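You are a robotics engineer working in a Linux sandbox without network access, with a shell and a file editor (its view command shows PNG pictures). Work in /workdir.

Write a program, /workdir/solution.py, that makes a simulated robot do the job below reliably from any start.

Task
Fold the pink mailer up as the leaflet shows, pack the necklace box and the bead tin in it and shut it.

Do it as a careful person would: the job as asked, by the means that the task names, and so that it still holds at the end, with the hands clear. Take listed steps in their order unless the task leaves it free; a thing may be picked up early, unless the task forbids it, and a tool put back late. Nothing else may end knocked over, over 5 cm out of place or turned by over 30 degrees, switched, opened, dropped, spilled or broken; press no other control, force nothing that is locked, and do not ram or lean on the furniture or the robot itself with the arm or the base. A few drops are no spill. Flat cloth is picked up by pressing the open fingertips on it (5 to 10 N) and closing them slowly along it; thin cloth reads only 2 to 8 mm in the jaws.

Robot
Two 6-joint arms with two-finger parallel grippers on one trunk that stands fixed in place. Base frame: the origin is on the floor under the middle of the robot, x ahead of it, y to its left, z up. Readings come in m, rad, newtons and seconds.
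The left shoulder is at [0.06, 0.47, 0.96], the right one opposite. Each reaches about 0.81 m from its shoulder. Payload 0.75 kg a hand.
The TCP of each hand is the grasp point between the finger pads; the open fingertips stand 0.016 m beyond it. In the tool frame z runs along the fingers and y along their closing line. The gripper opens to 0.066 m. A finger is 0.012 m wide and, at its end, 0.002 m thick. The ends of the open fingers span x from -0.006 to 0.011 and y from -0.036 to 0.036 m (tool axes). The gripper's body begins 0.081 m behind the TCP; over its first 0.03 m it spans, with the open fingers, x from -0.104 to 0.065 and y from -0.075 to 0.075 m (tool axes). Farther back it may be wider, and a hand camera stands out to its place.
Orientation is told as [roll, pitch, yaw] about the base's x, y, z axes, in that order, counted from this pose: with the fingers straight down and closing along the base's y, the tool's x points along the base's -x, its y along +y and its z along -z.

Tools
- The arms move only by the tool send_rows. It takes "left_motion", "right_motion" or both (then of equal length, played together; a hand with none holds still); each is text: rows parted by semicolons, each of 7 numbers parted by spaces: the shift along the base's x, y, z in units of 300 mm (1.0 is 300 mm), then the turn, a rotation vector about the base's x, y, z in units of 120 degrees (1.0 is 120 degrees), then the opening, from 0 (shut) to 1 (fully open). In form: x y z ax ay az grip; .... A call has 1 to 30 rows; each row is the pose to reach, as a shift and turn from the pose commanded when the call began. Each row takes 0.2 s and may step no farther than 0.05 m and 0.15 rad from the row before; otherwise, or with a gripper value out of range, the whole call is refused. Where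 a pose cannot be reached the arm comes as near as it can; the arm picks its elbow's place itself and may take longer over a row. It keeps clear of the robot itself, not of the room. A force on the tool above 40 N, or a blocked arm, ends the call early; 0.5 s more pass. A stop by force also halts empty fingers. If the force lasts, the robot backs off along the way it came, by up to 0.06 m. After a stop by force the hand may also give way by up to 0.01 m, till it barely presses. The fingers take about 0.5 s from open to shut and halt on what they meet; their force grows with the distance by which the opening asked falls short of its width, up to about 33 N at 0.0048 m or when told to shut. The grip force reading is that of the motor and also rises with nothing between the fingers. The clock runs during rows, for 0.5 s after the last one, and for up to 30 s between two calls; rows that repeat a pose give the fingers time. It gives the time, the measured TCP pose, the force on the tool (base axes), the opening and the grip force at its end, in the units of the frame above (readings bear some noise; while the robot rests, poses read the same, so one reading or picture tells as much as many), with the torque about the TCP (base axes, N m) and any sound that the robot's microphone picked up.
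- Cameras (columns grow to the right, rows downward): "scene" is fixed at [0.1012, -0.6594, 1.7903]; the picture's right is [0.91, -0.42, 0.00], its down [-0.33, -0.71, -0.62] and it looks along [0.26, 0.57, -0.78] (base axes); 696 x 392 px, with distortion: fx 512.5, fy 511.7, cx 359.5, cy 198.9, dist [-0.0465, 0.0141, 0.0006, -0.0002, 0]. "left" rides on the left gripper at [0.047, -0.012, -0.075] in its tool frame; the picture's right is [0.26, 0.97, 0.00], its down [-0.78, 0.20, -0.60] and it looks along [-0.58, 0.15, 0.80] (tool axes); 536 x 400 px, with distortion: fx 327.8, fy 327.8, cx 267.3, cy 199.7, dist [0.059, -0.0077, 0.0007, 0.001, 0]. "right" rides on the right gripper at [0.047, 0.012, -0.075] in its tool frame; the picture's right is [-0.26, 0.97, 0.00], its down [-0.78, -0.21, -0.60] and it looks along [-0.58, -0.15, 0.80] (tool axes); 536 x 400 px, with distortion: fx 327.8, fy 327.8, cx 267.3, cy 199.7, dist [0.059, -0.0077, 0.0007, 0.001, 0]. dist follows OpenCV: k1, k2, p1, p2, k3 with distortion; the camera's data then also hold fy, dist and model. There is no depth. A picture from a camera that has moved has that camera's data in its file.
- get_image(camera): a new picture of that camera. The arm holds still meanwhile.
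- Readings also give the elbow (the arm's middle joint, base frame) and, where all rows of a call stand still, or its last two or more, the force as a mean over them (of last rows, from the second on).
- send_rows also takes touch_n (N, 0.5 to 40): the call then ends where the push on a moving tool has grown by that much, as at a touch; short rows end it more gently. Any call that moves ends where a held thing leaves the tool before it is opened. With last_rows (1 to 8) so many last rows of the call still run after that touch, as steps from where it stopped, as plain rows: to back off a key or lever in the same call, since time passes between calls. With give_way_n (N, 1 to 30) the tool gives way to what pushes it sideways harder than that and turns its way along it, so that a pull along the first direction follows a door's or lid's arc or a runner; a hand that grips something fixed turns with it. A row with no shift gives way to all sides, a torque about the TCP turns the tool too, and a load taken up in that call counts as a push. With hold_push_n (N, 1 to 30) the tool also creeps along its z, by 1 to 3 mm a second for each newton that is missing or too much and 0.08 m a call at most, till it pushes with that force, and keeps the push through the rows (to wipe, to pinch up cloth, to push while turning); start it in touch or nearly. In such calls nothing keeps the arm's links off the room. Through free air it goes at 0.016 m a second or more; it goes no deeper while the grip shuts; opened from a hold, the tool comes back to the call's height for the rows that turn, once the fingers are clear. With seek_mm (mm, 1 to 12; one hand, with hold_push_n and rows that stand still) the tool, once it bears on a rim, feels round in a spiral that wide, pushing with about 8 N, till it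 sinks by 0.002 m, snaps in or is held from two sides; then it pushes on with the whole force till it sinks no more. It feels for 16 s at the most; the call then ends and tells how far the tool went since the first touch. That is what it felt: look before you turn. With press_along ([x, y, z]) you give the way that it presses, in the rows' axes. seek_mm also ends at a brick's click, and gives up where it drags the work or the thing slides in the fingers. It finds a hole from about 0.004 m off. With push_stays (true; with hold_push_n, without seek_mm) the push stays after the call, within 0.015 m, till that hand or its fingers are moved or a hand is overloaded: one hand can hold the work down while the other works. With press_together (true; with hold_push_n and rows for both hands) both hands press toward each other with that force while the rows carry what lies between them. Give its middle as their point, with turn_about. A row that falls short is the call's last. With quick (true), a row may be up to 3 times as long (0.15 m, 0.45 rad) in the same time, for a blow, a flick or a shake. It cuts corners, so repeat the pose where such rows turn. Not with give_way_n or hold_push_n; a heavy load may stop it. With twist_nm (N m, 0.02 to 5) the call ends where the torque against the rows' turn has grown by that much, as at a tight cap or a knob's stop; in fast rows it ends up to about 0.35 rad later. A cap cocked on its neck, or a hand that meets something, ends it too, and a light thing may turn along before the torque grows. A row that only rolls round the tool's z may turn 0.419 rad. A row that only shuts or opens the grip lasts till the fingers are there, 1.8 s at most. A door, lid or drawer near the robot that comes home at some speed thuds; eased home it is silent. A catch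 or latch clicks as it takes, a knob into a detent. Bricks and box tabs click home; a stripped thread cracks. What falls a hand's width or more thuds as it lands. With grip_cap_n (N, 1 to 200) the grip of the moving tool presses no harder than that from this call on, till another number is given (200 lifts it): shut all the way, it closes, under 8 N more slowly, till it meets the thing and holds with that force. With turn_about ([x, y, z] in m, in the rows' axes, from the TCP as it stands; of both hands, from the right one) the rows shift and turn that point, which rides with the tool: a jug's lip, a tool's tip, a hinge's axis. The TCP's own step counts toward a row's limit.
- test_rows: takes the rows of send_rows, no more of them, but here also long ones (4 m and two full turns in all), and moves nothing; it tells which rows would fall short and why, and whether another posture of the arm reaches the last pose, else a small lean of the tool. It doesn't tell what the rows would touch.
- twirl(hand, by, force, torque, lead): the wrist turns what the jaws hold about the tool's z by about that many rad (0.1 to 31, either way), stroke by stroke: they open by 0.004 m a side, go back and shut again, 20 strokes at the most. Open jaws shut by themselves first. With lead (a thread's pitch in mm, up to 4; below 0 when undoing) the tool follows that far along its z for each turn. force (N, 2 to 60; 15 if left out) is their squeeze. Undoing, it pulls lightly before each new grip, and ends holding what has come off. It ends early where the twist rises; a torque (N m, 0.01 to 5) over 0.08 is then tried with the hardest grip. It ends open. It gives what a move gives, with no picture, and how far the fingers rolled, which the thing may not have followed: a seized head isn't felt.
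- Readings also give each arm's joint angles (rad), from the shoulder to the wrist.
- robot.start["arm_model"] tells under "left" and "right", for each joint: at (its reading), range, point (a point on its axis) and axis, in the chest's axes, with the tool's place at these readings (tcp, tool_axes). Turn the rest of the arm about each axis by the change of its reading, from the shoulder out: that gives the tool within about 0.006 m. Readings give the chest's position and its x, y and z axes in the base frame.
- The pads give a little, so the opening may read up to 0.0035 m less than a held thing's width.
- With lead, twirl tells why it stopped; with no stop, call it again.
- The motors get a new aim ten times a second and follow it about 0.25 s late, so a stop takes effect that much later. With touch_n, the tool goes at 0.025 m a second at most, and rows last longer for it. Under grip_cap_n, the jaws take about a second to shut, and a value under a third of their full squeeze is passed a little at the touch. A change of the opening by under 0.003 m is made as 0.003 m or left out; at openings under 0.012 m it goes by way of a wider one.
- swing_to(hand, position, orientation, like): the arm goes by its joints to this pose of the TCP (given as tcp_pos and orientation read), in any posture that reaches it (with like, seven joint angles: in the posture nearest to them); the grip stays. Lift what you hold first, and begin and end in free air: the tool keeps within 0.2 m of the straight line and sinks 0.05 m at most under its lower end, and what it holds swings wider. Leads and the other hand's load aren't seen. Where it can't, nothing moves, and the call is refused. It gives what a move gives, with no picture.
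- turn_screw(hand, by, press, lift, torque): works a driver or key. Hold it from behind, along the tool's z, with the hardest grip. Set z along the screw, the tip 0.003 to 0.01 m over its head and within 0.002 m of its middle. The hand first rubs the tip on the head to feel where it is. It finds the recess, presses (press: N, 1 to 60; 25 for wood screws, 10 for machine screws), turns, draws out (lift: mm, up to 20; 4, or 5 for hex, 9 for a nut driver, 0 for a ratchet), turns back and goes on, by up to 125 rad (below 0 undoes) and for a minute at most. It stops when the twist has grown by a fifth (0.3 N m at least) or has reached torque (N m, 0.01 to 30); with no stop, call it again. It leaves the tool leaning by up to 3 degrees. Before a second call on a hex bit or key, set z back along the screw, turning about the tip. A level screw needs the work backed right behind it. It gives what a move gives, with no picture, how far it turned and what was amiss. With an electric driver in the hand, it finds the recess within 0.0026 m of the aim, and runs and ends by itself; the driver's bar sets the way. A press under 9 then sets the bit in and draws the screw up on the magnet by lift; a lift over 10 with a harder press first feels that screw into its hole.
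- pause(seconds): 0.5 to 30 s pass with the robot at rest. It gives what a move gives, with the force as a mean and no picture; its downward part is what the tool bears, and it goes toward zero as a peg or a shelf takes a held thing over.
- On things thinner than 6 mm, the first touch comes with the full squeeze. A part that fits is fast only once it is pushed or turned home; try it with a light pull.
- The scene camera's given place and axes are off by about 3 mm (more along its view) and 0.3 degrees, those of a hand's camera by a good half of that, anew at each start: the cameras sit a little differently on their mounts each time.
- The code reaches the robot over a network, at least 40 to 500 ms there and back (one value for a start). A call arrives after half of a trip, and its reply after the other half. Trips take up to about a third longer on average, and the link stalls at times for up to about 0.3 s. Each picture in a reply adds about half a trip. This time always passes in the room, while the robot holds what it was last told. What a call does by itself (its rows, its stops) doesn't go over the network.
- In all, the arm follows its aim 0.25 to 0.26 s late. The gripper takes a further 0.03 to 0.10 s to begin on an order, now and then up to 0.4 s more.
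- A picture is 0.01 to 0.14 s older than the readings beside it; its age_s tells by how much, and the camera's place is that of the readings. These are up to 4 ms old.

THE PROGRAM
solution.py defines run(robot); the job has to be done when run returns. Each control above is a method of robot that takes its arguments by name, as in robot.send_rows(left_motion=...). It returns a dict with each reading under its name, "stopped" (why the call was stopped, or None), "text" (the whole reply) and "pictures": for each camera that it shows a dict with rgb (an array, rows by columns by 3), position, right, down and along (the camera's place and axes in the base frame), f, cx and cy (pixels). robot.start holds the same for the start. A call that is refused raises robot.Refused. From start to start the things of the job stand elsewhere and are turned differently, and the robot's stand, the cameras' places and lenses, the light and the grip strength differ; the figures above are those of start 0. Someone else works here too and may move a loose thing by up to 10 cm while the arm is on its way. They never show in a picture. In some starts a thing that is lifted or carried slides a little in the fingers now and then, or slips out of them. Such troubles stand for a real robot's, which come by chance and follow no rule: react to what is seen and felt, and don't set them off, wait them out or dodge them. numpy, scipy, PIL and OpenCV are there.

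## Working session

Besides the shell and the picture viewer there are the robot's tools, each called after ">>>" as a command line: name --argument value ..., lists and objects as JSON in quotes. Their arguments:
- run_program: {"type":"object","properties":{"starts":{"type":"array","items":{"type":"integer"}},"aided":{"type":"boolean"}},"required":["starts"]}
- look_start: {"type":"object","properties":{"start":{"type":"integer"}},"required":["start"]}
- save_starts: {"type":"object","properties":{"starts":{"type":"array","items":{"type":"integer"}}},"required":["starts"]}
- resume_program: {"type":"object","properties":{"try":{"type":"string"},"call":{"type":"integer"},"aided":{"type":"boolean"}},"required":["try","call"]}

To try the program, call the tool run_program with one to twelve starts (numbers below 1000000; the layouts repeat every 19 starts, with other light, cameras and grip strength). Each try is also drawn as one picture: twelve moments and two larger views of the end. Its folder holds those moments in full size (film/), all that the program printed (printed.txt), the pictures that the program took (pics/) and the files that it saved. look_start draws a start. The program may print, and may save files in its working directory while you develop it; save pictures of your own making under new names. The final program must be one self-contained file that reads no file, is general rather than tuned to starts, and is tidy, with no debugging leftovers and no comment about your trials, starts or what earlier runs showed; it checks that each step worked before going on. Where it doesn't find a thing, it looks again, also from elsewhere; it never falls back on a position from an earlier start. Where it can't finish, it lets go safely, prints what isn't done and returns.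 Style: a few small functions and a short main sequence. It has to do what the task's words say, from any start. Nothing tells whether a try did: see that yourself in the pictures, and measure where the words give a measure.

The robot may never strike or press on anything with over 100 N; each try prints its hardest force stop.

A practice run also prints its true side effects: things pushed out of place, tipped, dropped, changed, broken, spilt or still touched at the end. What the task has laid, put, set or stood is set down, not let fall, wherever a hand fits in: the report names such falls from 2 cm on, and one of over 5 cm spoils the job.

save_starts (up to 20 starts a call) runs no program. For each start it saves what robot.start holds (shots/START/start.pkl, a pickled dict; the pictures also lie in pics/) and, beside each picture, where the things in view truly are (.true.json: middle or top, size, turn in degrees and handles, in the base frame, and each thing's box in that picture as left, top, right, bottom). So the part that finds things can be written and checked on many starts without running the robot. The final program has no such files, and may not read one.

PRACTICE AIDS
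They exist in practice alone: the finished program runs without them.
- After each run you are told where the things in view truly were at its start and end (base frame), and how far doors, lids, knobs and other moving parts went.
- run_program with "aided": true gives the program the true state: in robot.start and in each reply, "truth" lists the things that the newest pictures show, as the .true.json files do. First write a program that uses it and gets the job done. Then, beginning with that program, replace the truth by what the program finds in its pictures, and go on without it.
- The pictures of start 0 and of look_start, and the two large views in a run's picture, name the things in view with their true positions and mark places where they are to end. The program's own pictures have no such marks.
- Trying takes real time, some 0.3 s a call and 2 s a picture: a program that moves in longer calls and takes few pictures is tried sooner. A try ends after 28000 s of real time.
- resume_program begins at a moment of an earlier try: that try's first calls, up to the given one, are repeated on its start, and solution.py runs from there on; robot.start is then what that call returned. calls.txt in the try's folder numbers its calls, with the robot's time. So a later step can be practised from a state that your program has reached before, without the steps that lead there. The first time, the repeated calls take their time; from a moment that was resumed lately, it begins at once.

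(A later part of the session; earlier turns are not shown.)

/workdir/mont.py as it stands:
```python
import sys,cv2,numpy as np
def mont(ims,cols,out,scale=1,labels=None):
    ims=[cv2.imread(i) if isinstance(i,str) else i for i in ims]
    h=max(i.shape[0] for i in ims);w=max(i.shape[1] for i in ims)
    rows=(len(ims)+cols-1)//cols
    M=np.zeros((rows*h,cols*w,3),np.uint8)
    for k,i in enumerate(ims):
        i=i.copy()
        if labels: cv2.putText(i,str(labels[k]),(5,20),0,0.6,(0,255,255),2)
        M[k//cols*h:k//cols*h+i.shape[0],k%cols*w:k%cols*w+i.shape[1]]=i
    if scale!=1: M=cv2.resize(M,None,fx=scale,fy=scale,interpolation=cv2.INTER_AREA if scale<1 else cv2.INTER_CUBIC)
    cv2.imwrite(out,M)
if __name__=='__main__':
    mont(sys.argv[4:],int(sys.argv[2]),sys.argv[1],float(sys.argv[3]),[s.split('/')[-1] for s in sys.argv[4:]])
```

View /workdir/v/a.png

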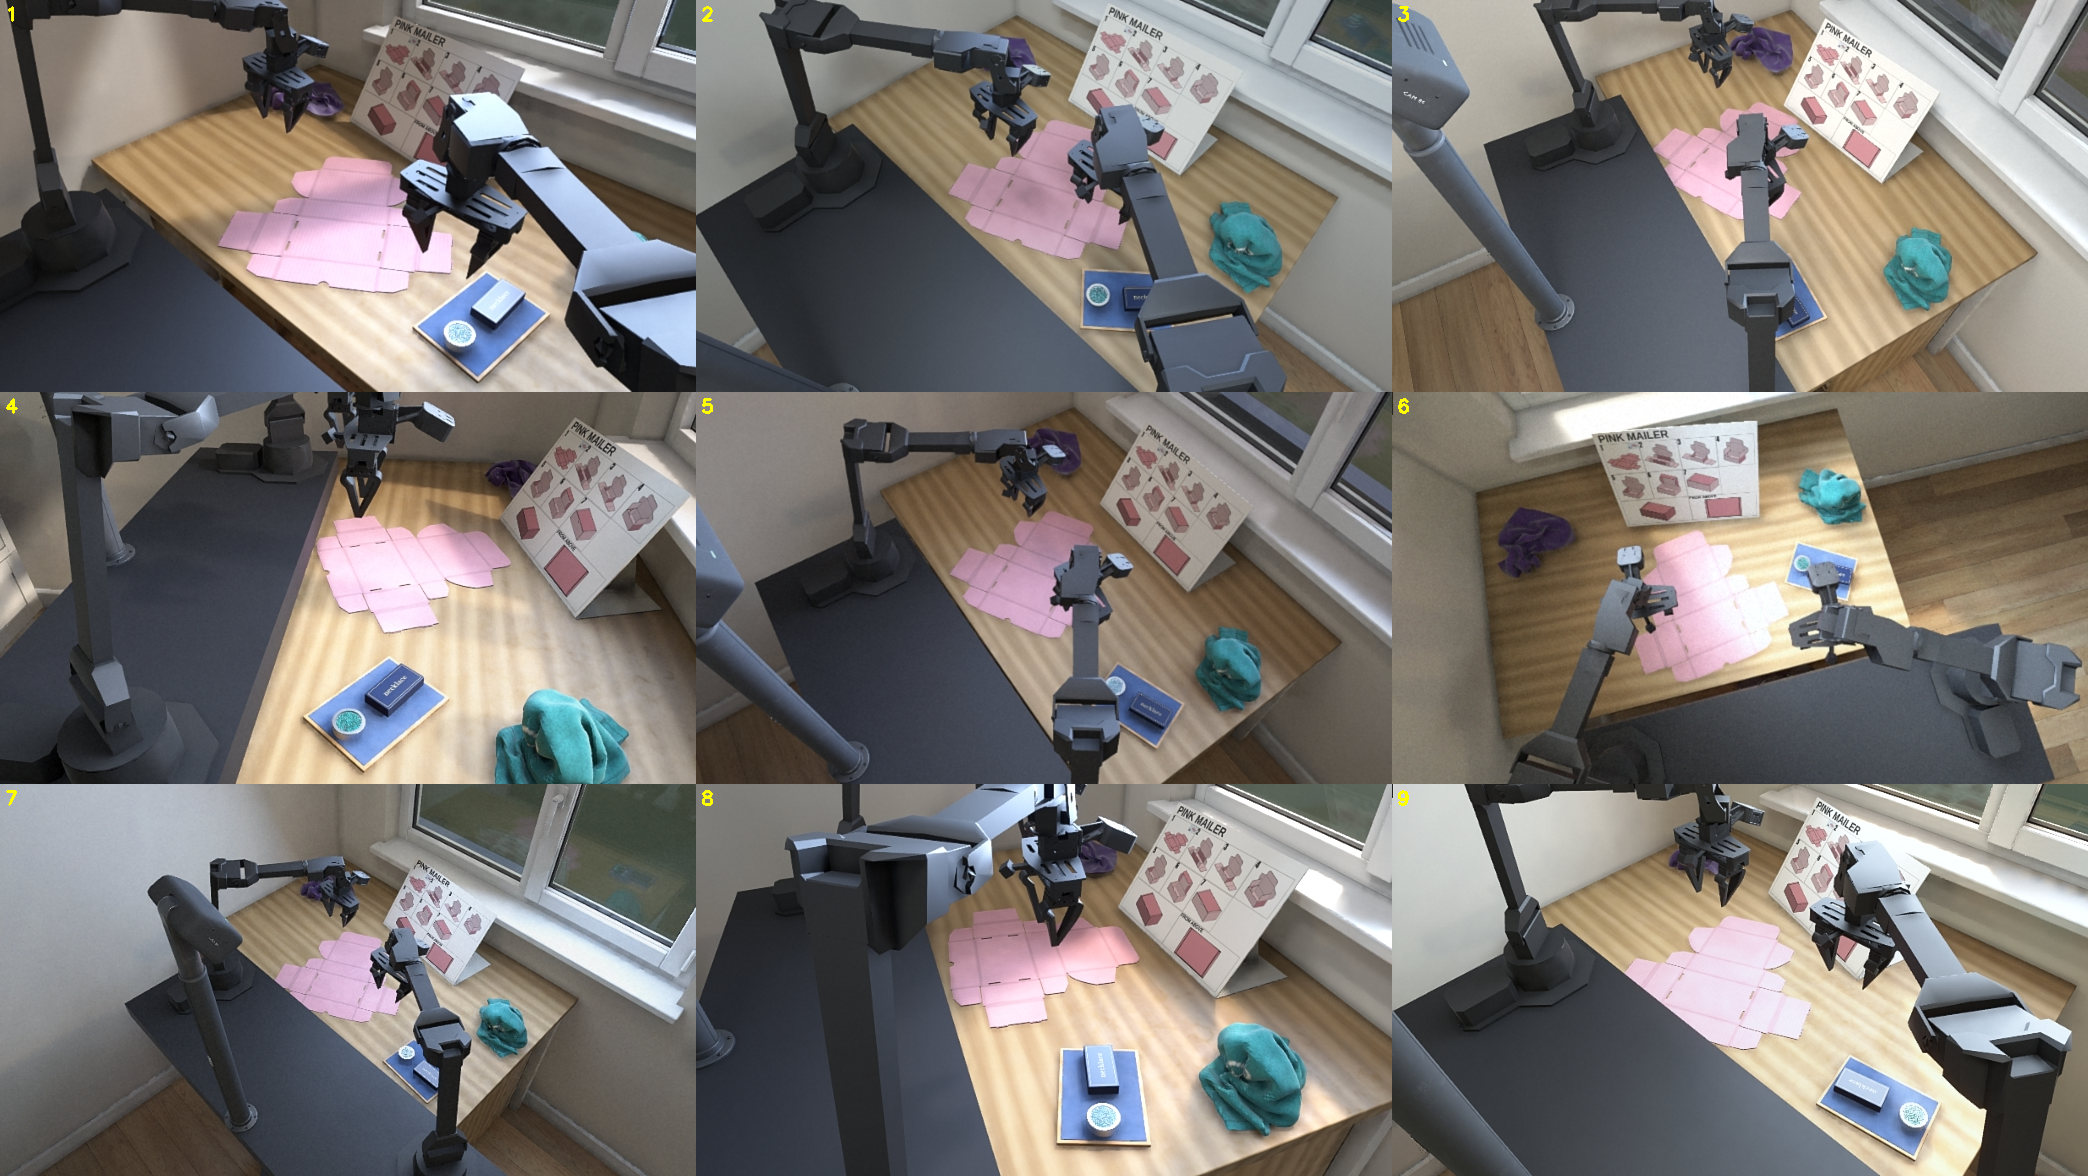

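View /workdir/v/b.png

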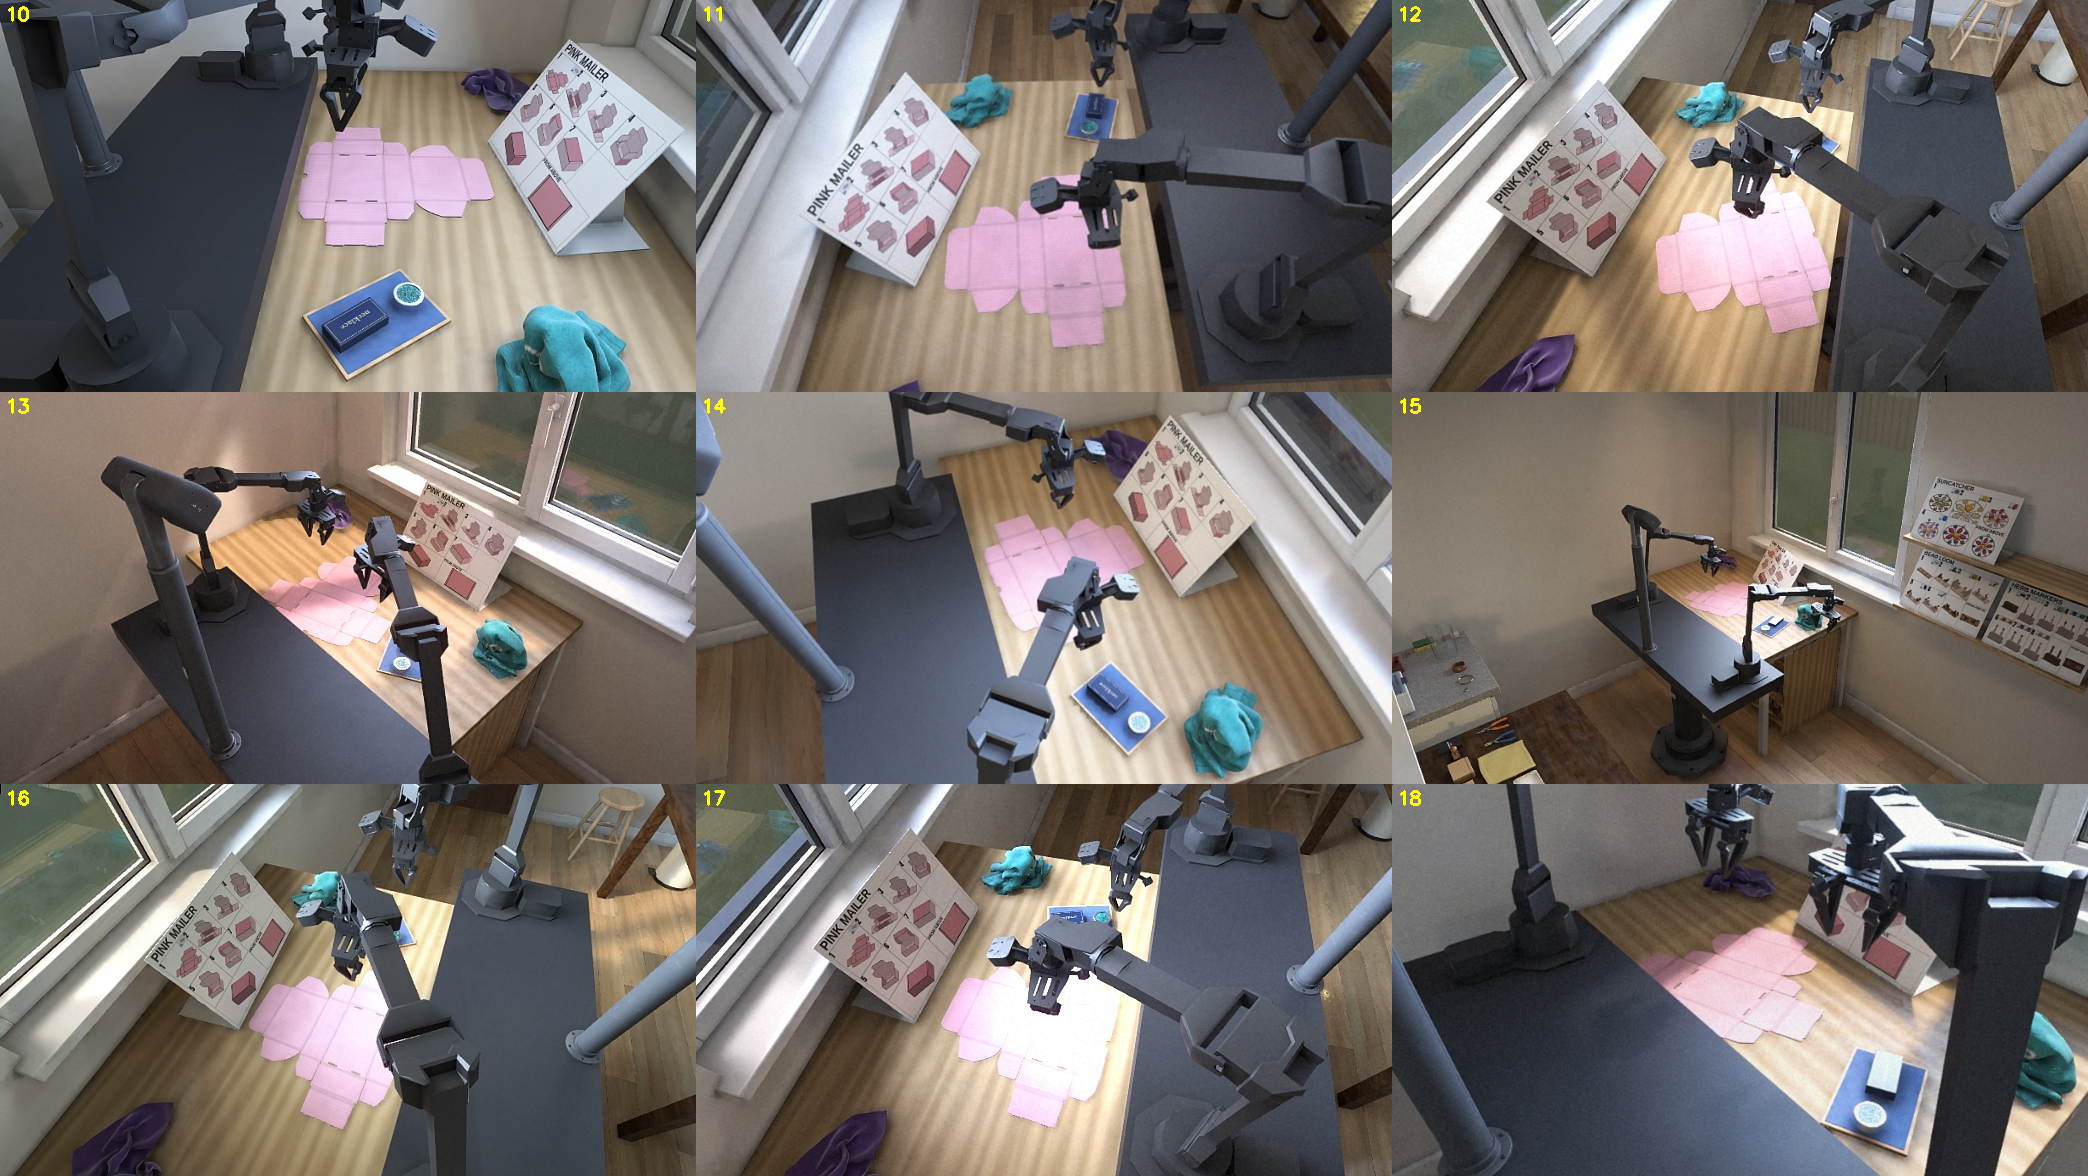

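View /workdir/v/c.png

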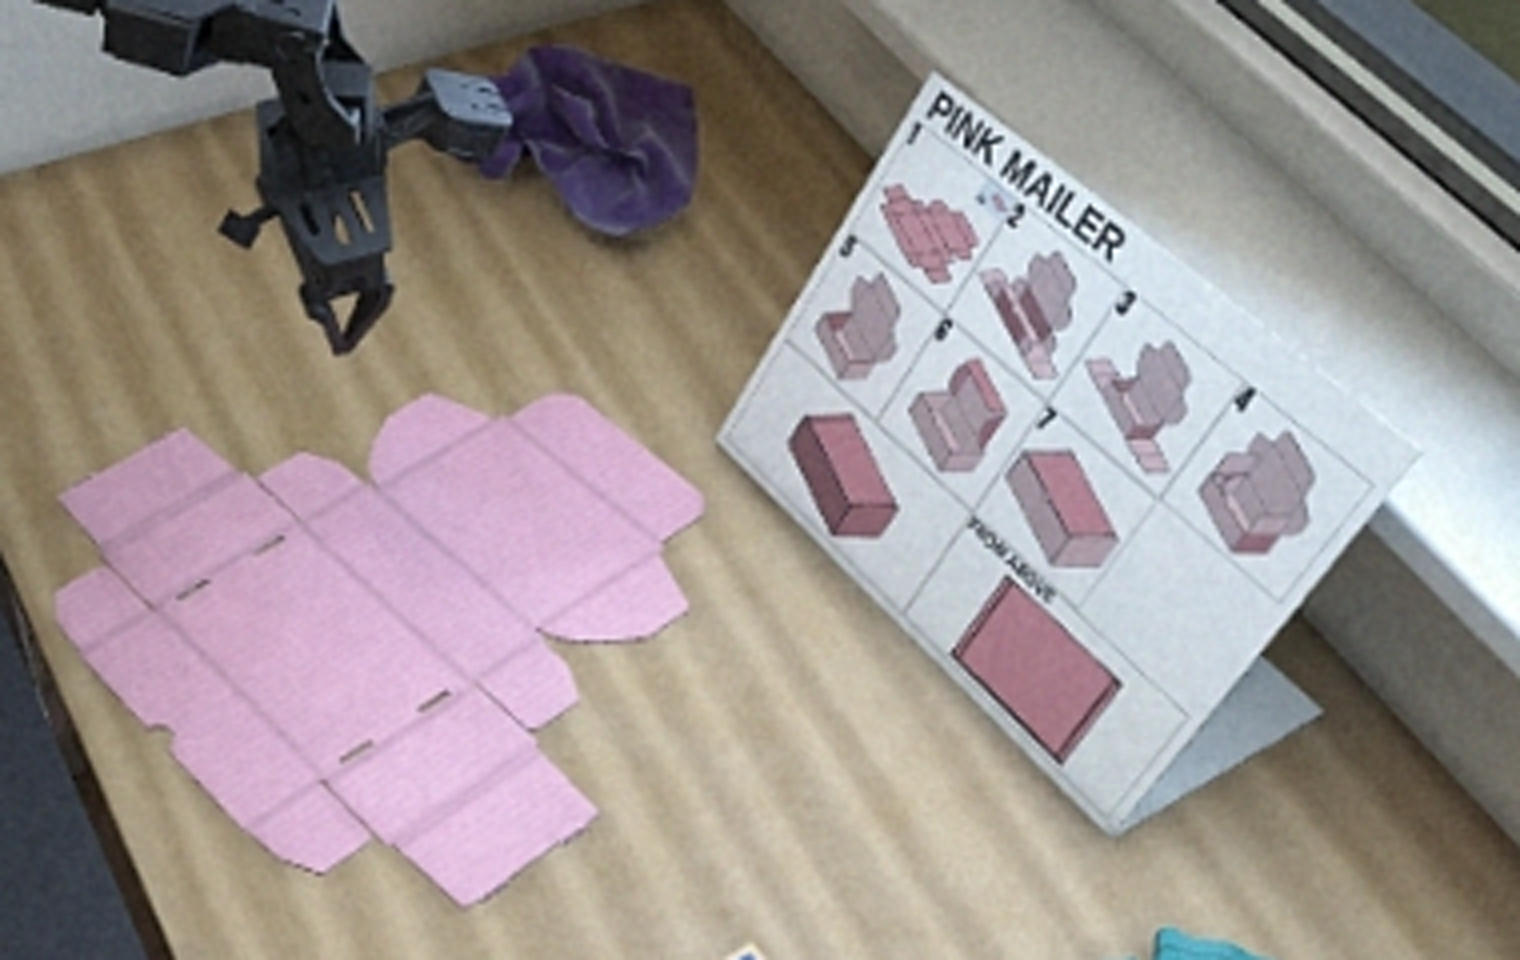

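```bash
cd /workdir; python3 -c "
import json,numpy as np,glob,collections,pickle
np.set_printoptions(precision=4,suppress=True,linewidth=200)
D=collections.defaultdict(list)
for i in range(19):
    T={}
    for c in ('scene','left','right'):
        for x in json.load(open(f'shots/{i}/pics/000_{c}.true.json'))['things']: T[x['name']]=x
    m=T['pink mailer'];a=np.radians(m['yaw']+90)
    R=np.array([[np.cos(a),np.sin(a),0],[-np.sin(a),np.cos(a),0],[0,0,1]]);c=np.array(m['centre'])
    for n,x in T.items():
        if n.startswith('pink'):
            for k in('centre','pivot','handles','top'):
                if k in x: D[n,k].append(R@(np.array(x[k]).reshape(-1)[:3]-c))
            if 'axis' in x: D[n,'axis'].append(R@np.array(x['axis'])); D[n,'so'].append(x['shut_open']+[x['now']])
        elif i<3 or n not in('bead tin','necklace box','blue bead board'): print(i,x)
    d=pickle.load(open(f'shots/{i}/start.pkl','rb'))
    print(i,d['left_tcp_pos'],d['right_tcp_pos'],d['chest position'],d['arm_model']['left']['point'][1],d['arm_model']['right']['point'][1],list(d['pictures']),d['pictures']['scene']['position'],d['pictures']['scene']['f'],d['pictures']['scene']['rgb'].shape,d['pictures']['left']['f'],d['pictures']['left']['rgb'].shape)
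for k in sorted(D): print(k,len(D[k]),np.mean(D[k],0),np.std(D[k],0))
"
```

```text
0 {'name': 'necklace box', 'centre': [0.47, -0.211, 0.758], 'size': [0.05, 0.095, 0.02], 'yaw': -78.0, 'tilt': 0, 'foot_top_z': [0.748, 0.768]}
0 {'name': 'bead tin', 'centre': [0.367, -0.226, 0.757], 'size': [0.052, 0.052, 0.018], 'yaw': 98.0, 'tilt': 0, 'foot_top_z': [0.748, 0.766]}
0 [0.4217, 0.2715, 0.9708] [0.3453, -0.6946, 1.046] [-0.0001, 0.0001, 0.9601] [0.06, 0.47, 0.0] [0.06, -0.47, 0.0] ['scene', 'right', 'left'] [ 0.1012 -0.6594  1.7903] 512.5 (392, 696, 3) 327.8 (400, 536, 3)
1 {'name': 'necklace box', 'centre': [0.509, -0.102, 0.758], 'size': [0.05, 0.095, 0.02], 'yaw': -93.0, 'tilt': 0, 'foot_top_z': [0.748, 0.768], 'box': [260, 149, 319, 232]}
1 {'name': 'bead tin', 'centre': [0.406, -0.091, 0.757], 'size': [0.052, 0.052, 0.018], 'yaw': 83.0, 'tilt': 0, 'foot_top_z': [0.748, 0.766], 'box': [251, 76, 307, 134]}
1 {'name': 'blue bead board', 'centre': [0.469, -0.098, 0.744], 'size': [0.14, 0.2, 0.008], 'yaw': -97.0, 'tilt': 0, 'foot_top_z': [0.74, 0.748], 'box': [200, 49, 352, 232]}
1 [0.442, 0.3692, 0.9713] [0.34, -0.0905, 0.9879] [-0.0001, 0.0001, 0.9599] [0.06, 0.47, 0.0] [0.06, -0.47, 0.0] ['scene', 'right', 'left'] [-0.0892 -0.3147  1.4367] 511.0 (392, 696, 3) 327.8 (400, 536, 3)
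2 {'name': 'necklace box', 'centre': [0.356, -0.25, 0.758], 'size': [0.05, 0.095, 0.02], 'yaw': -136.0, 'tilt': 0, 'foot_top_z': [0.748, 0.768], 'box': [114, 9, 204, 126]}
2 {'name': 'bead tin', 'centre': [0.289, -0.171, 0.757], 'size': [0.052, 0.052, 0.018], 'yaw': 40.0, 'tilt': 0, 'foot_top_z': [0.748, 0.766], 'box': [192, -3, 235, 8]}
2 {'name': 'blue bead board', 'centre': [0.331, -0.22, 0.744], 'size': [0.14, 0.2, 0.008], 'yaw': -140.0, 'tilt': 0, 'foot_top_z': [0.74, 0.748], 'box': [71, -5, 297, 147]}
2 [0.3269, 0.1349, 0.9879] [0.3279, -0.1302, 1.0219] [0.0001, -0.0001, 0.9598] [0.06, 0.47, 0.0] [0.06, -0.47, 0.0] ['scene', 'right', 'left'] [-0.0248 -0.3393  1.6136] 409.2 (392, 696, 3) 327.8 (400, 536, 3)
3 [0.3583, 0.3052, 1.0594] [0.2785, -0.0721, 1.0515] [-0.0001, 0.0, 0.96] [0.06, 0.47, 0.0] [0.06, -0.47, 0.0] ['scene', 'right', 'left'] [-0.0432 -0.6235  1.9193] 512.5 (392, 696, 3) 327.8 (400, 536, 3)
4 [0.2726, 0.0986, 1.0674] [0.3228, -0.144, 1.0603] [0.0, -0.0, 0.96] [0.06, 0.47, 0.0] [0.06, -0.47, 0.0] ['scene', 'right', 'left'] [ 0.3893 -0.8248  1.3927] 510.7 (392, 696, 3) 327.8 (400, 536, 3)
5 [0.4294, 0.2848, 1.0114] [0.3457, -0.0639, 1.0139] [0.0, 0.0002, 0.9599] [0.06, 0.47, 0.0] [0.06, -0.47, 0.0] ['scene', 'right', 'left'] [-0.0159 -0.5171  1.9442] 512.5 (392, 696, 3) 327.8 (400, 536, 3)
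6 [0.4148, 0.2817, 0.9922] [0.2785, -0.0771, 1.0736] [0.0002, 0.0, 0.96] [0.06, 0.47, 0.0] [0.06, -0.47, 0.0] ['scene', 'right', 'left'] [0.2669 0.0792 1.7672] 343.3 (392, 696, 3) 327.8 (400, 536, 3)
7 [0.3976, 0.2562, 1.0335] [0.2737, -0.093, 1.0534] [-0.0, -0.0001, 0.96] [0.06, 0.47, 0.0] [0.06, -0.47, 0.0] ['scene', 'right', 'left'] [-0.458  -0.7005  2.1008] 512.5 (392, 696, 3) 327.8 (400, 536, 3)
8 [0.4321, 0.2921, 0.9799] [0.3252, -0.1389, 1.0261] [0.0001, -0.0, 0.9602] [0.06, 0.47, 0.0] [0.06, -0.47, 0.0] ['scene', 'right', 'left'] [ 0.1332 -0.6897  1.3684] 490.5 (392, 696, 3) 327.8 (400, 536, 3)
9 [0.3066, 0.1772, 1.0618] [0.3385, -0.0975, 1.0163] [-0.0, 0.0001, 0.96] [0.06, 0.47, 0.0] [0.06, -0.47, 0.0] ['scene', 'right', 'left'] [-0.1582 -0.3559  1.5322] 463.9 (392, 696, 3) 327.8 (400, 536, 3)
10 [0.2812, 0.0679, 1.0415] [0.3096, -0.1708, 1.0551] [-0.0001, -0.0001, 0.96] [0.06, 0.47, 0.0] [0.06, -0.47, 0.0] ['scene', 'right', 'left'] [ 0.3518 -0.7974  1.3716] 485.3 (392, 696, 3) 327.8 (400, 536, 3)
11 [0.3781, 0.3611, 0.9926] [0.3477, -0.0518, 1.0205] [0.0001, 0.0, 0.96] [0.06, 0.47, 0.0] [0.06, -0.47, 0.0] ['scene', 'right', 'left'] [0.4632 0.6955 1.6074] 382.1 (392, 696, 3) 327.8 (400, 536, 3)
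12 [0.3986, 0.2428, 1.0173] [0.3376, -0.0998, 1.0142] [-0.0, -0.0001, 0.96] [0.06, 0.47, 0.0] [0.06, -0.47, 0.0] ['scene', 'right', 'left'] [0.3025 0.6579 1.6124] 374.2 (392, 696, 3) 327.8 (400, 536, 3)
13 [0.3945, 0.358, 0.9839] [0.2874, -0.0161, 1.0586] [0.0, 0.0001, 0.9599] [0.06, 0.47, 0.0] [0.06, -0.47, 0.0] ['scene', 'right', 'left'] [-0.4225 -0.734   1.9482] 512.5 (392, 696, 3) 327.8 (400, 536, 3)
14 [0.4087, 0.2674, 1.0034] [0.3329, -0.1166, 1.0032] [-0.0001, 0.0001, 0.9598] [0.06, 0.47, 0.0] [0.06, -0.47, 0.0] ['scene', 'right', 'left'] [ 0.1453 -0.5987  1.9244] 512.5 (392, 696, 3) 327.8 (400, 536, 3)
15 [0.3829, 0.2618, 0.9779] [0.3732, -0.6533, 1.0389] [-0.0001, 0.0, 0.9599] [0.06, 0.47, 0.0] [0.06, -0.47, 0.0] ['scene', 'right', 'left'] [-1.2068 -1.9903  2.3279] 512.5 (392, 696, 3) 327.8 (400, 536, 3)
16 [0.3454, 0.0722, 1.0181] [0.3047, -0.1802, 1.0745] [-0.0, -0.0, 0.9601] [0.06, 0.47, 0.0] [0.06, -0.47, 0.0] ['scene', 'right', 'left'] [0.1915 0.4983 1.59  ] 343.3 (392, 696, 3) 327.8 (400, 536, 3)
17 [0.3707, 0.2835, 0.9844] [0.2804, -0.0644, 0.9447] [0.0001, -0.0, 0.9601] [0.06, 0.47, 0.0] [0.06, -0.47, 0.0] ['scene', 'right', 'left'] [0.2713 0.652  1.6352] 389.4 (392, 696, 3) 327.8 (400, 536, 3)
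18 [0.3119, 0.1674, 1.0479] [0.3254, -0.1369, 1.0363] [-0.0001, -0.0002, 0.96] [0.06, 0.47, 0.0] [0.06, -0.47, 0.0] ['scene', 'right', 'left'] [-0.1513 -0.5016  1.3659] 470.3 (392, 696, 3) 327.8 (400, 536, 3)
('pink mailer', 'centre') 19 [0. 0. 0.] [0. 0. 0.]
('pink mailer back wall', 'axis') 19 [-0.0024 -1.0003  0.    ] [0.0057 0.0027 0.    ]
('pink mailer back wall', 'centre') 19 [ 0.0931 -0.0001  0.    ] [0.0004 0.0006 0.    ]
('pink mailer back wall', 'pivot') 19 [ 0.0614 -0.      0.    ] [0.0004 0.0006 0.    ]
('pink mailer back wall', 'so') 19 [90.  0.  0.] [0. 0. 0.]
('pink mailer front wall', 'axis') 19 [0.0024 1.0003 0.    ] [0.0057 0.0027 0.    ]
('pink mailer front wall', 'centre') 19 [-0.0927  0.0001  0.    ] [0.0005 0.0007 0.    ]
('pink mailer front wall', 'pivot') 19 [-0.0616  0.      0.    ] [0.0005 0.0005 0.    ]
('pink mailer front wall', 'so') 19 [90.  0.  0.] [0. 0. 0.]
('pink mailer inside', 'top') 19 [ 0.0039 -0.      0.002 ] [0.0003 0.0004 0.    ]
('pink mailer left back ear', 'axis') 19 [ 1.0003 -0.0024  0.    ] [0.0027 0.0057 0.    ]
('pink mailer left back ear', 'centre') 19 [0.0918 0.1225 0.    ] [0.0008 0.0008 0.    ]
('pink mailer left back ear', 'handles') 19 [0.0878 0.1443 0.    ] [0.0011 0.0007 0.    ]
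('pink mailer left back ear', 'pivot') 19 [0.0938 0.0947 0.    ] [0.0007 0.0007 0.    ]
('pink mailer left back ear', 'so') 19 [90.  0.  0.] [0. 0. 0.]
('pink mailer left front ear', 'axis') 14 [ 1.0008 -0.0031  0.    ] [0.0026 0.0062 0.    ]
('pink mailer left front ear', 'centre') 14 [-0.0916  0.1226  0.    ] [0.0009 0.0007 0.    ]
('pink mailer left front ear', 'handles') 14 [-0.0877  0.1445  0.    ] [0.0009 0.0007 0.    ]
('pink mailer left front ear', 'pivot') 14 [-0.0938  0.0949  0.    ] [0.0008 0.0006 0.    ]
('pink mailer left front ear', 'so') 14 [90.  0.  0.] [0. 0. 0.]
('pink mailer left inner wall', 'axis') 13 [ 1.0001 -0.002   0.    ] [0.0031 0.0057 0.    ]
('pink mailer left inner wall', 'centre') 13 [0.0001 0.1993 0.    ] [0.0013 0.0002 0.    ]
('pink mailer left inner wall', 'handles') 13 [0.0002 0.2224 0.    ] [0.0013 0.0004 0.    ]
('pink mailer left inner wall', 'pivot') 13 [0.0002 0.1681 0.    ] [0.001  0.0004 0.    ]
('pink mailer left inner wall', 'so') 13 [90.  0.  0.] [0. 0. 0.]
('pink mailer left lid wing', 'axis') 11 [ 1.0002 -0.0016  0.    ] [0.0029 0.0059 0.    ]
('pink mailer left lid wing', 'centre') 11 [0.1853 0.1105 0.    ] [0.0007 0.001  0.    ]
('pink mailer left lid wing', 'handles') 11 [0.1983 0.133  0.    ] [0.0008 0.001  0.    ]
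('pink mailer left lid wing', 'pivot') 11 [0.1828 0.087  0.    ] [0.0007 0.001  0.    ]
('pink mailer left lid wing', 'so') 11 [90.  0.  0.] [0. 0. 0.]
('pink mailer left outer wall', 'axis') 19 [ 1.0003 -0.0024  0.    ] [0.0027 0.0057 0.    ]
('pink mailer left outer wall', 'centre') 19 [0.0001 0.1299 0.    ] [0.0009 0.0003 0.    ]
('pink mailer left outer wall', 'pivot') 19 [0.     0.0984 0.    ] [0.0007 0.0004 0.    ]
('pink mailer left outer wall', 'so') 19 [90.  0.  0.] [0. 0. 0.]
('pink mailer left wall top', 'axis') 19 [ 1.0003 -0.0024  0.    ] [0.0027 0.0057 0.    ]
('pink mailer left wall top', 'centre') 19 [0.     0.1648 0.    ] [0.0011 0.0004 0.    ]
('pink mailer left wall top', 'pivot') 19 [0.     0.1613 0.    ] [0.0011 0.0003 0.    ]
('pink mailer left wall top', 'so') 19 [90.  0.  0.] [0. 0. 0.]
('pink mailer lid', 'axis') 13 [-0.0011 -1.0001  0.    ] [0.0055 0.0027 0.    ]
('pink mailer lid', 'centre') 13 [ 0.1845 -0.0001  0.    ] [0.0004 0.0011 0.    ]
('pink mailer lid', 'pivot') 13 [ 0.1243 -0.0001  0.    ] [0.0004 0.0009 0.    ]
('pink mailer lid', 'so') 13 [90.  0.  0.] [0. 0. 0.]
('pink mailer right back ear', 'axis') 14 [-1.0004  0.0024  0.    ] [0.0025 0.0061 0.    ]
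('pink mailer right back ear', 'centre') 14 [ 0.0914 -0.1226  0.    ] [0.0008 0.0008 0.    ]
('pink mailer right back ear', 'handles') 14 [ 0.0875 -0.1445  0.    ] [0.0008 0.0007 0.    ]
('pink mailer right back ear', 'pivot') 14 [ 0.0936 -0.0949  0.    ] [0.0005 0.0006 0.    ]
('pink mailer right back ear', 'so') 14 [90.  0.  0.] [0. 0. 0.]
('pink mailer right front ear', 'axis') 11 [-1.0009  0.0023  0.    ] [0.0026 0.0053 0.    ]
('pink mailer right front ear', 'centre') 11 [-0.0916 -0.1223  0.    ] [0.0006 0.0006 0.    ]
('pink mailer right front ear', 'handles') 11 [-0.0879 -0.1444  0.    ] [0.0008 0.0005 0.    ]
('pink mailer right front ear', 'pivot') 11 [-0.0939 -0.0949  0.    ] [0.0006 0.0007 0.    ]
('pink mailer right front ear', 'so') 11 [90.  0.  0.] [0. 0. 0.]
('pink mailer right inner wall', 'axis') 11 [-0.9999  0.0025  0.    ] [0.0026 0.0052 0.    ]
('pink mailer right inner wall', 'centre') 11 [-0.     -0.1992  0.    ] [0.0009 0.0004 0.    ]
('pink mailer right inner wall', 'handles') 11 [-0.0002 -0.2224  0.    ] [0.001  0.0004 0.    ]
('pink mailer right inner wall', 'pivot') 11 [ 0.     -0.1682  0.    ] [0.0008 0.0004 0.    ]
('pink mailer right inner wall', 'so') 11 [90.  0.  0.] [0. 0. 0.]
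('pink mailer right lid wing', 'axis') 3 [-0.9984 -0.0021  0.    ] [0.0028 0.0006 0.    ]
('pink mailer right lid wing', 'centre') 3 [ 0.186  -0.1097  0.    ] [0.0001 0.0002 0.    ]
('pink mailer right lid wing', 'handles') 3 [ 0.1988 -0.1322  0.    ] [0.0002 0.0005 0.    ]
('pink mailer right lid wing', 'pivot') 3 [ 0.1829 -0.0862  0.    ] [0.0002 0.0005 0.    ]
('pink mailer right lid wing', 'so') 3 [90.  0.  0.] [0. 0. 0.]
('pink mailer right outer wall', 'axis') 14 [-1.0004  0.0033  0.    ] [0.0026 0.0051 0.    ]
('pink mailer right outer wall', 'centre') 14 [-0.0003 -0.1302  0.    ] [0.0008 0.0004 0.    ]
('pink mailer right outer wall', 'pivot') 14 [-0.0002 -0.0984  0.    ] [0.0007 0.0003 0.    ]
('pink mailer right outer wall', 'so') 14 [90.  0.  0.] [0. 0. 0.]
('pink mailer right wall top', 'axis') 12 [-1.      0.0032  0.    ] [0.0025 0.0056 0.    ]
('pink mailer right wall top', 'centre') 12 [-0.0001 -0.165   0.    ] [0.0009 0.0005 0.    ]
('pink mailer right wall top', 'pivot') 12 [-0.0003 -0.1612  0.    ] [0.001  0.0002 0.    ]
('pink mailer right wall top', 'so') 12 [90.  0.  0.] [0. 0. 0.]
('pink mailer tuck flap', 'axis') 3 [-0.0046 -1.0022  0.    ] [0.0061 0.0013 0.    ]
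('pink mailer tuck flap', 'centre') 3 [ 0.2724 -0.0014  0.    ] [0.0004 0.0015 0.    ]
('pink mailer tuck flap', 'handles') 3 [ 0.292  -0.0013  0.    ] [0.0002 0.0018 0.    ]
('pink mailer tuck flap', 'pivot') 3 [ 0.2439 -0.001   0.    ] [0.0005 0.0011 0.    ]
('pink mailer tuck flap', 'so') 3 [90.  0.  0.] [0. 0. 0.]
```

```bash
cd /workdir; python3 -c "
from mont import *
mont([f'shots/{i}/pics/000_{c}.png' for i in range(1,7) for c in ('left','right')],4,'v/a.png',0.9,[f'{i}{c}' for i in range(1,7) for c in ('left','right')])
"; python3 -c "import scipy,cv2,numpy;print(scipy.__version__,cv2.__version__,numpy.__version__)"; python3 -c "import mujoco" ; python3 -c "import matplotlib"; python3 -c "import numba"; which gcc g++ cc
```

```text
1.16.1 4.12.0 2.3.5Traceback (most recent call last):
  File "<string>", line 1, in <module>
    import matplotlib
ModuleNotFoundError: No module named 'matplotlib'
Traceback (most recent call last):
  File "<string>", line 1, in <module>
    import numba
ModuleNotFoundError: No module named 'numba'
which: no gcc in (/usr/local/sbin:/usr/local/bin:/usr/sbin:/usr/bin:/sbin:/bin)
which: no g++ in (/usr/local/sbin:/usr/local/bin:/usr/sbin:/usr/bin:/sbin:/bin)
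which: no cc in (/usr/local/sbin:/usr/local/bin:/usr/sbin:/usr/bin:/sbin:/bin)
```

View /workdir/v/a.png

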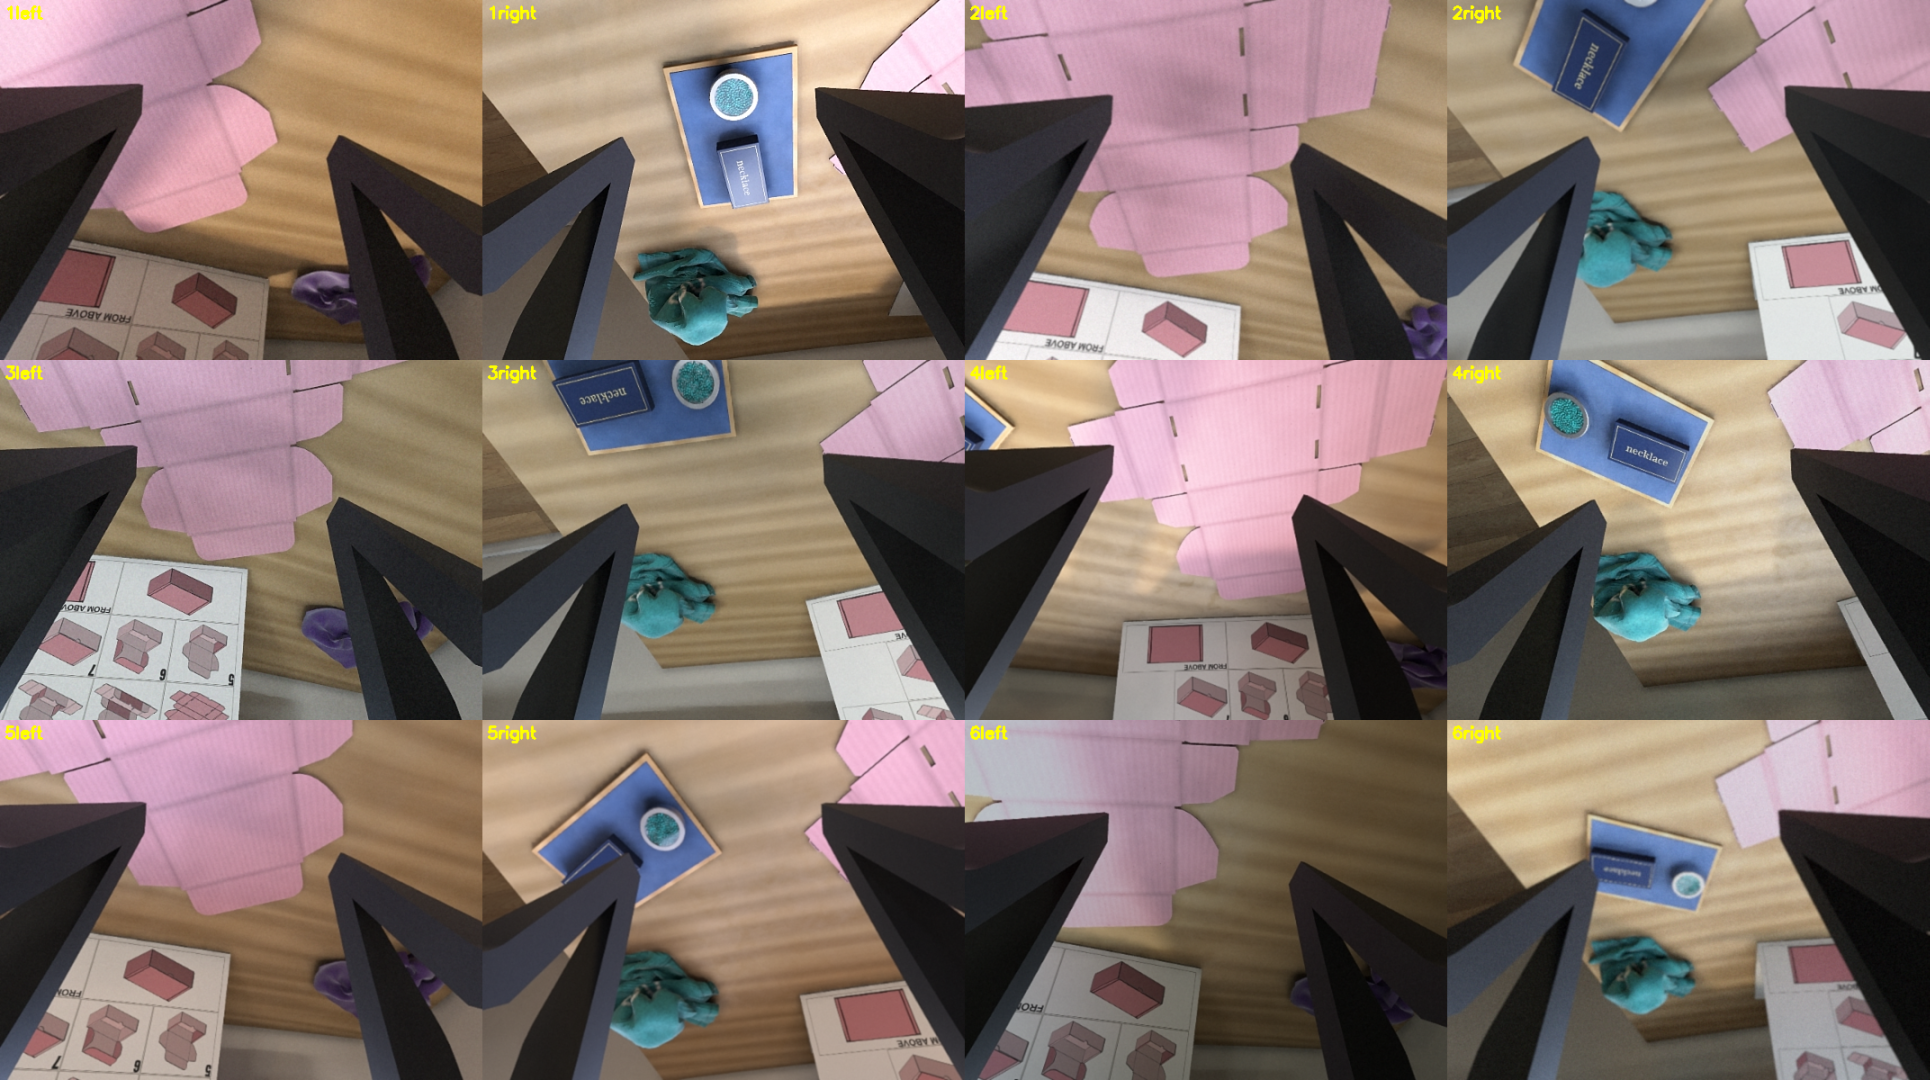

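```bash
cd /workdir; python3 -c "import mujoco;print(mujoco.__version__)"; python3 - <<'E'
import importlib.metadata as m
print(sorted((d.metadata['Name'],d.version) for d in m.distributions()))
E
cat > solution.py <<'E'
import numpy as np, os, sys, time
from scipy.spatial.transform import Rotation as Rot
def run(robot):
    print(os.getcwd(), os.listdir('.'), sys.version)
    print([a for a in dir(robot) if not a.startswith('_')])
    print(robot.start.get('truth'))
    t=time.time()
    r=robot.swing_to(hand='left',position=[0.53,0.24,1.0],orientation=[0,-0.45,0.1])
    print(r['text'],time.time()-t); print(r.keys())
    r=robot.get_image(camera='left')
    print(r['text'],time.time()-t); print(r.keys())
    r=robot.send_rows(left_motion='0 -0.15 0 0 0 0 1;0 -0.3 0 0 0 0 1')
    print(r['text'],time.time()-t); print(r.keys(), list(r['pictures']))
    r=robot.get_image(camera='left')
    r=robot.send_rows(left_motion='0 0 0.15 0 0 0 1;0.1 0 0.25 0 0 0 1')
    r=robot.get_image(camera='left')
    r=robot.send_rows(left_motion='0 0.15 0 0 0 0 1;0 0.3 0 0 0 0 1')
    r=robot.get_image(camera='left')
    print(r['text'],time.time()-t); print(r.get('truth'))
    r=robot.test_rows(left_motion='0 0.15 0 0 0 0 1;3 0.3 0 0 0 0 1')
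    print(r)
    r=robot.pause(seconds=1)
    print(r['text'],time.time()-t)
E
```

```text
3.10.0
[('PyOpenGL', '3.1.10'), ('absl-py', '2.2.2'), ('etils', '1.12.0'), ('fsspec', '2024.12.0'), ('glfw', '2.10.0'), ('importlib_resources', '6.4.4'), ('mujoco', '3.10.0'), ('numpy', '2.3.5'), ('opencv-python-headless', '4.12.0.88'), ('pillow', '12.3.0'), ('scipy', '1.16.1'), ('typing_extensions', '4.15.0'), ('zipp', '3.21.0')]
```

>>> run_program --starts '[0]' --aided true

```text
start 0: the program ran to its end; ended at 10 s after 10 calls; force stops 0; side effects: none; picture: runs/002_start0/film.png
truly, at the start (base frame, m): pink mailer middle [0.366, 0.199, 0.741], turned -75.0 degrees; necklace box middle [0.47, -0.211, 0.758], turned -78.0 degrees; pink mailer inside top [0.37, 0.2, 0.743], turned -75.0 degrees; bead tin middle [0.367, -0.226, 0.757], turned 98.0 degrees; pink mailer back wall middle [0.456, 0.223, 0.741], turned to -0.0 degrees (shut 90.0, open 0.0); pink mailer left back ear middle [0.422, 0.341, 0.741], turned to 0.0 degrees (shut 90.0, open 0.0); pink mailer left outer wall middle [0.331, 0.324, 0.741], turned to 0.0 degrees (shut 90.0, open 0.0); pink mailer lid middle [0.544, 0.248, 0.741], turned to -0.0 degrees (shut 90.0, open 0.0); pink mailer left lid wing middle [0.515, 0.354, 0.741], turned to 0.0 degrees (shut 90.0, open 0.0); pink mailer left wall top middle [0.322, 0.358, 0.741], turned to 0.0 degrees (shut 90.0, open 0.0); pink mailer left inner wall middle [0.313, 0.391, 0.741], turned to 0.0 degrees (shut 90.0, open 0.0); pink mailer front wall middle [0.276, 0.174, 0.741], turned to 0.0 degrees (shut 90.0, open 0.0); pink mailer right back ear middle [0.486, 0.105, 0.741], turned to 0.0 degrees (shut 90.0, open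 0.0); pink mailer left front ear middle [0.245, 0.293, 0.741], turned to -0.0 degrees (shut 90.0, open 0.0); pink mailer right outer wall middle [0.4, 0.073, 0.741], turned to 0.0 degrees (shut 90.0, open 0.0); pink mailer right lid wing middle [0.574, 0.141, 0.741], turned to 0.0 degrees (shut 90.0, open 0.0)
truly, at the end (base frame, m): pink mailer middle [0.366, 0.199, 0.741], turned -75.0 degrees; necklace box middle [0.47, -0.211, 0.758], turned -78.0 degrees; pink mailer inside top [0.37, 0.2, 0.743], turned -75.0 degrees; bead tin middle [0.367, -0.226, 0.757], turned 98.0 degrees; pink mailer lid middle [0.544, 0.248, 0.741], turned to -0.0 degrees (shut 90.0, open 0.0); pink mailer tuck flap middle [0.628, 0.271, 0.741], turned to -0.0 degrees (shut 90.0, open 0.0); pink mailer right lid wing middle [0.574, 0.141, 0.741], turned to 0.0 degrees (shut 90.0, open 0.0); pink mailer back wall middle [0.456, 0.223, 0.741], turned to -0.0 degrees (shut 90.0, open 0.0); pink mailer left lid wing middle [0.515, 0.354, 0.741], turned to 0.0 degrees (shut 90.0, open 0.0); pink mailer right back ear middle [0.486, 0.105, 0.741], turned to 0.0 degrees (shut 90.0, open 0.0); pink mailer left back ear middle [0.422, 0.341, 0.741], turned to 0.0 degrees (shut 90.0, open 0.0); pink mailer right outer wall middle [0.4, 0.073, 0.741], turned to 0.0 degrees (shut 90.0, open 0.0); leaflet middle [0.83, 0.061, 0.873], turned -83.0 degrees; pink mailer right wall top middle [0.409, 0.04, 0.741], turned to 0.0 degrees (shut 90.0, open 0.0); pink mailer left outer wall middle [0.331, 0.324, 0.741], turned to 0.0 degrees (shut 90.0, open 0.0); pink mailer right inner wall middle [0.418, 0.007, 0.741], turned to 0.0 degrees (shut 90.0, open 0.0)
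truly, parts that move: pink mailer back wall turns from 90 (shut) to 0 (open) degrees: -0 at the start, -0 to -0 on the way, -0 at the end; pink mailer left back ear turns from 90 (shut) to 0 (open) degrees: 0 at the start, 0 to 0 on the way, 0 at the end; pink mailer left outer wall turns from 90 (shut) to 0 (open) degrees: 0 at the start, 0 to 0 on the way, 0 at the end; pink mailer lid turns from 90 (shut) to 0 (open) degrees: -0 at the start, -0 to -0 on the way, -0 at the end; pink mailer left lid wing turns from 90 (shut) to 0 (open) degrees: 0 at the start, 0 to 0 on the way, 0 at the end; pink mailer left wall top turns from 90 (shut) to 0 (open) degrees: 0 at the start, 0 to 0 on the way, 0 at the end; pink mailer left inner wall turns from 90 (shut) to 0 (open) degrees: 0 at the start, 0 to 0 on the way, 0 at the end; pink mailer front wall turns from 90 (shut) to 0 (open) degrees: 0 at the start, 0 to 0 on the way, 0 at the end
 0.741], 'now': -0.0, 'shut_open': [90.0, 0.0]}, {'name': 'pink mailer left lid wing', 'centre': [0.515, 0.354, 0.741], 'handles': [[0.522, 0.379, 0.741]], 'moves': 'turns', 'axis': [0.96, 0.26, 0.0], 'pivot': [0.519, 0.331, 0.741], 'now': 0.0, 'shut_open': [90.0, 0.0]}, {'name': 'pink mailer right back ear', 'centre': [0.486, 0.105, 0.741], 'handles': [[0.488, 0.083, 0.741]], 'moves': 'turns', 'axis': [-0.96, -0.26, 0.0], 'pivot': [0.481, 0.132, 0.741], 'now': 0.0, 'shut_open': [90.0, 0.0]}, {'name': 'pink mailer left back ear', 'centre': [0.422, 0.341, 0.741], 'handles': [[0.412, 0.361, 0.741]], 'moves': 'turns', 'axis': [0.96, 0.26, 0.0], 'pivot': [0.431, 0.315, 0.741], 'now': 0.0, 'shut_open': [90.0, 0.0]}, {'name': 'pink mailer right outer wall', 'centre': [0.4, 0.073, 0.741], 'moves': 'turns', 'axis': [-0.96, -0.26, 0.0], 'pivot':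 [0.392, 0.104, 0.741], 'now': 0.0, 'shut_open': [90.0, 0.0]}, {'name': 'leaflet', 'centre': [0.83, 0.061, 0.873], 'size': [0.42, 0.193, 0.265], 'yaw': -83.0, 'tilt': 0, 'foot_top_z': [0.74, 1.005]}, {'name': 'pink mailer right wall top', 'centre': [0.409, 0.04, 0.741], 'moves': 'turns', 'axis': [-0.96, -0.26, 0.0], 'pivot': [0.408, 0.043, 0.741], 'now': 0.0, 'shut_open': [90.0, 0.0]}, {'name': 'pink mailer left outer wall', 'centre': [0.331, 0.324, 0.741], 'moves': 'turns', 'axis': [0.96, 0.26, 0.0], 'pivot': [0.34, 0.294, 0.741], 'now': 0.0, 'shut_open': [90.0, 0.0]}, {'name': 'pink mailer right inner wall', 'centre': [0.418, 0.007, 0.741], 'handles': [[0.424, -0.016, 0.741]], 'moves': 'turns', 'axis': [-0.96, -0.26, 0.0], 'pivot': [0.41, 0.037, 0.741], 'now': 0.0, 'shut_open': [90.0, 0.0]}], 'pictures': {}}
time: 10.1
left_tcp_pos: [0.5627, 0.2395, 1.0544]
left_orientation: [0.021, -0.412, 0.096]
left_wrist_force: [14.1, -8.2, 4.1]
left_mean force: [14.57, -8.42, 4.29]
left_ft_torque: [0.07, 0.11, 0.13]
left_finger_gap: 0.0661
left_gripper_force: 0.0
left_joint angles: [0.52, 0.476, 0.0, 0.965, -0.257, 1.375, 0.628]
left_elbow: [0.2262, 0.3751, 1.1989]
right_tcp_pos: [0.3453, -0.6942, 1.0464]
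right_orientation: [0.021, 0.023, -0.003]
right_wrist_force: [-0.9, 1.8, -1.8]
right_mean force: [-1.3, 1.04, -1.17]
right_ft_torque: [-0.12, -0.03, -0.03]
right_finger_gap: 0.0661
right_gripper_force: 0.1
right_joint angles: [-0.667, 0.031, 0.0, 1.58, 0.002, 1.562, -0.663]
right_elbow: [0.1137, -0.5129, 1.258]
chest position: [-0.0001, 0.0001, 0.9601]
chest axes: [[1.0, 0.0, 0.0], [0.0, 1.0, 0.0], [0.0, 0.0, 1.0]] 9.975730180740356
```

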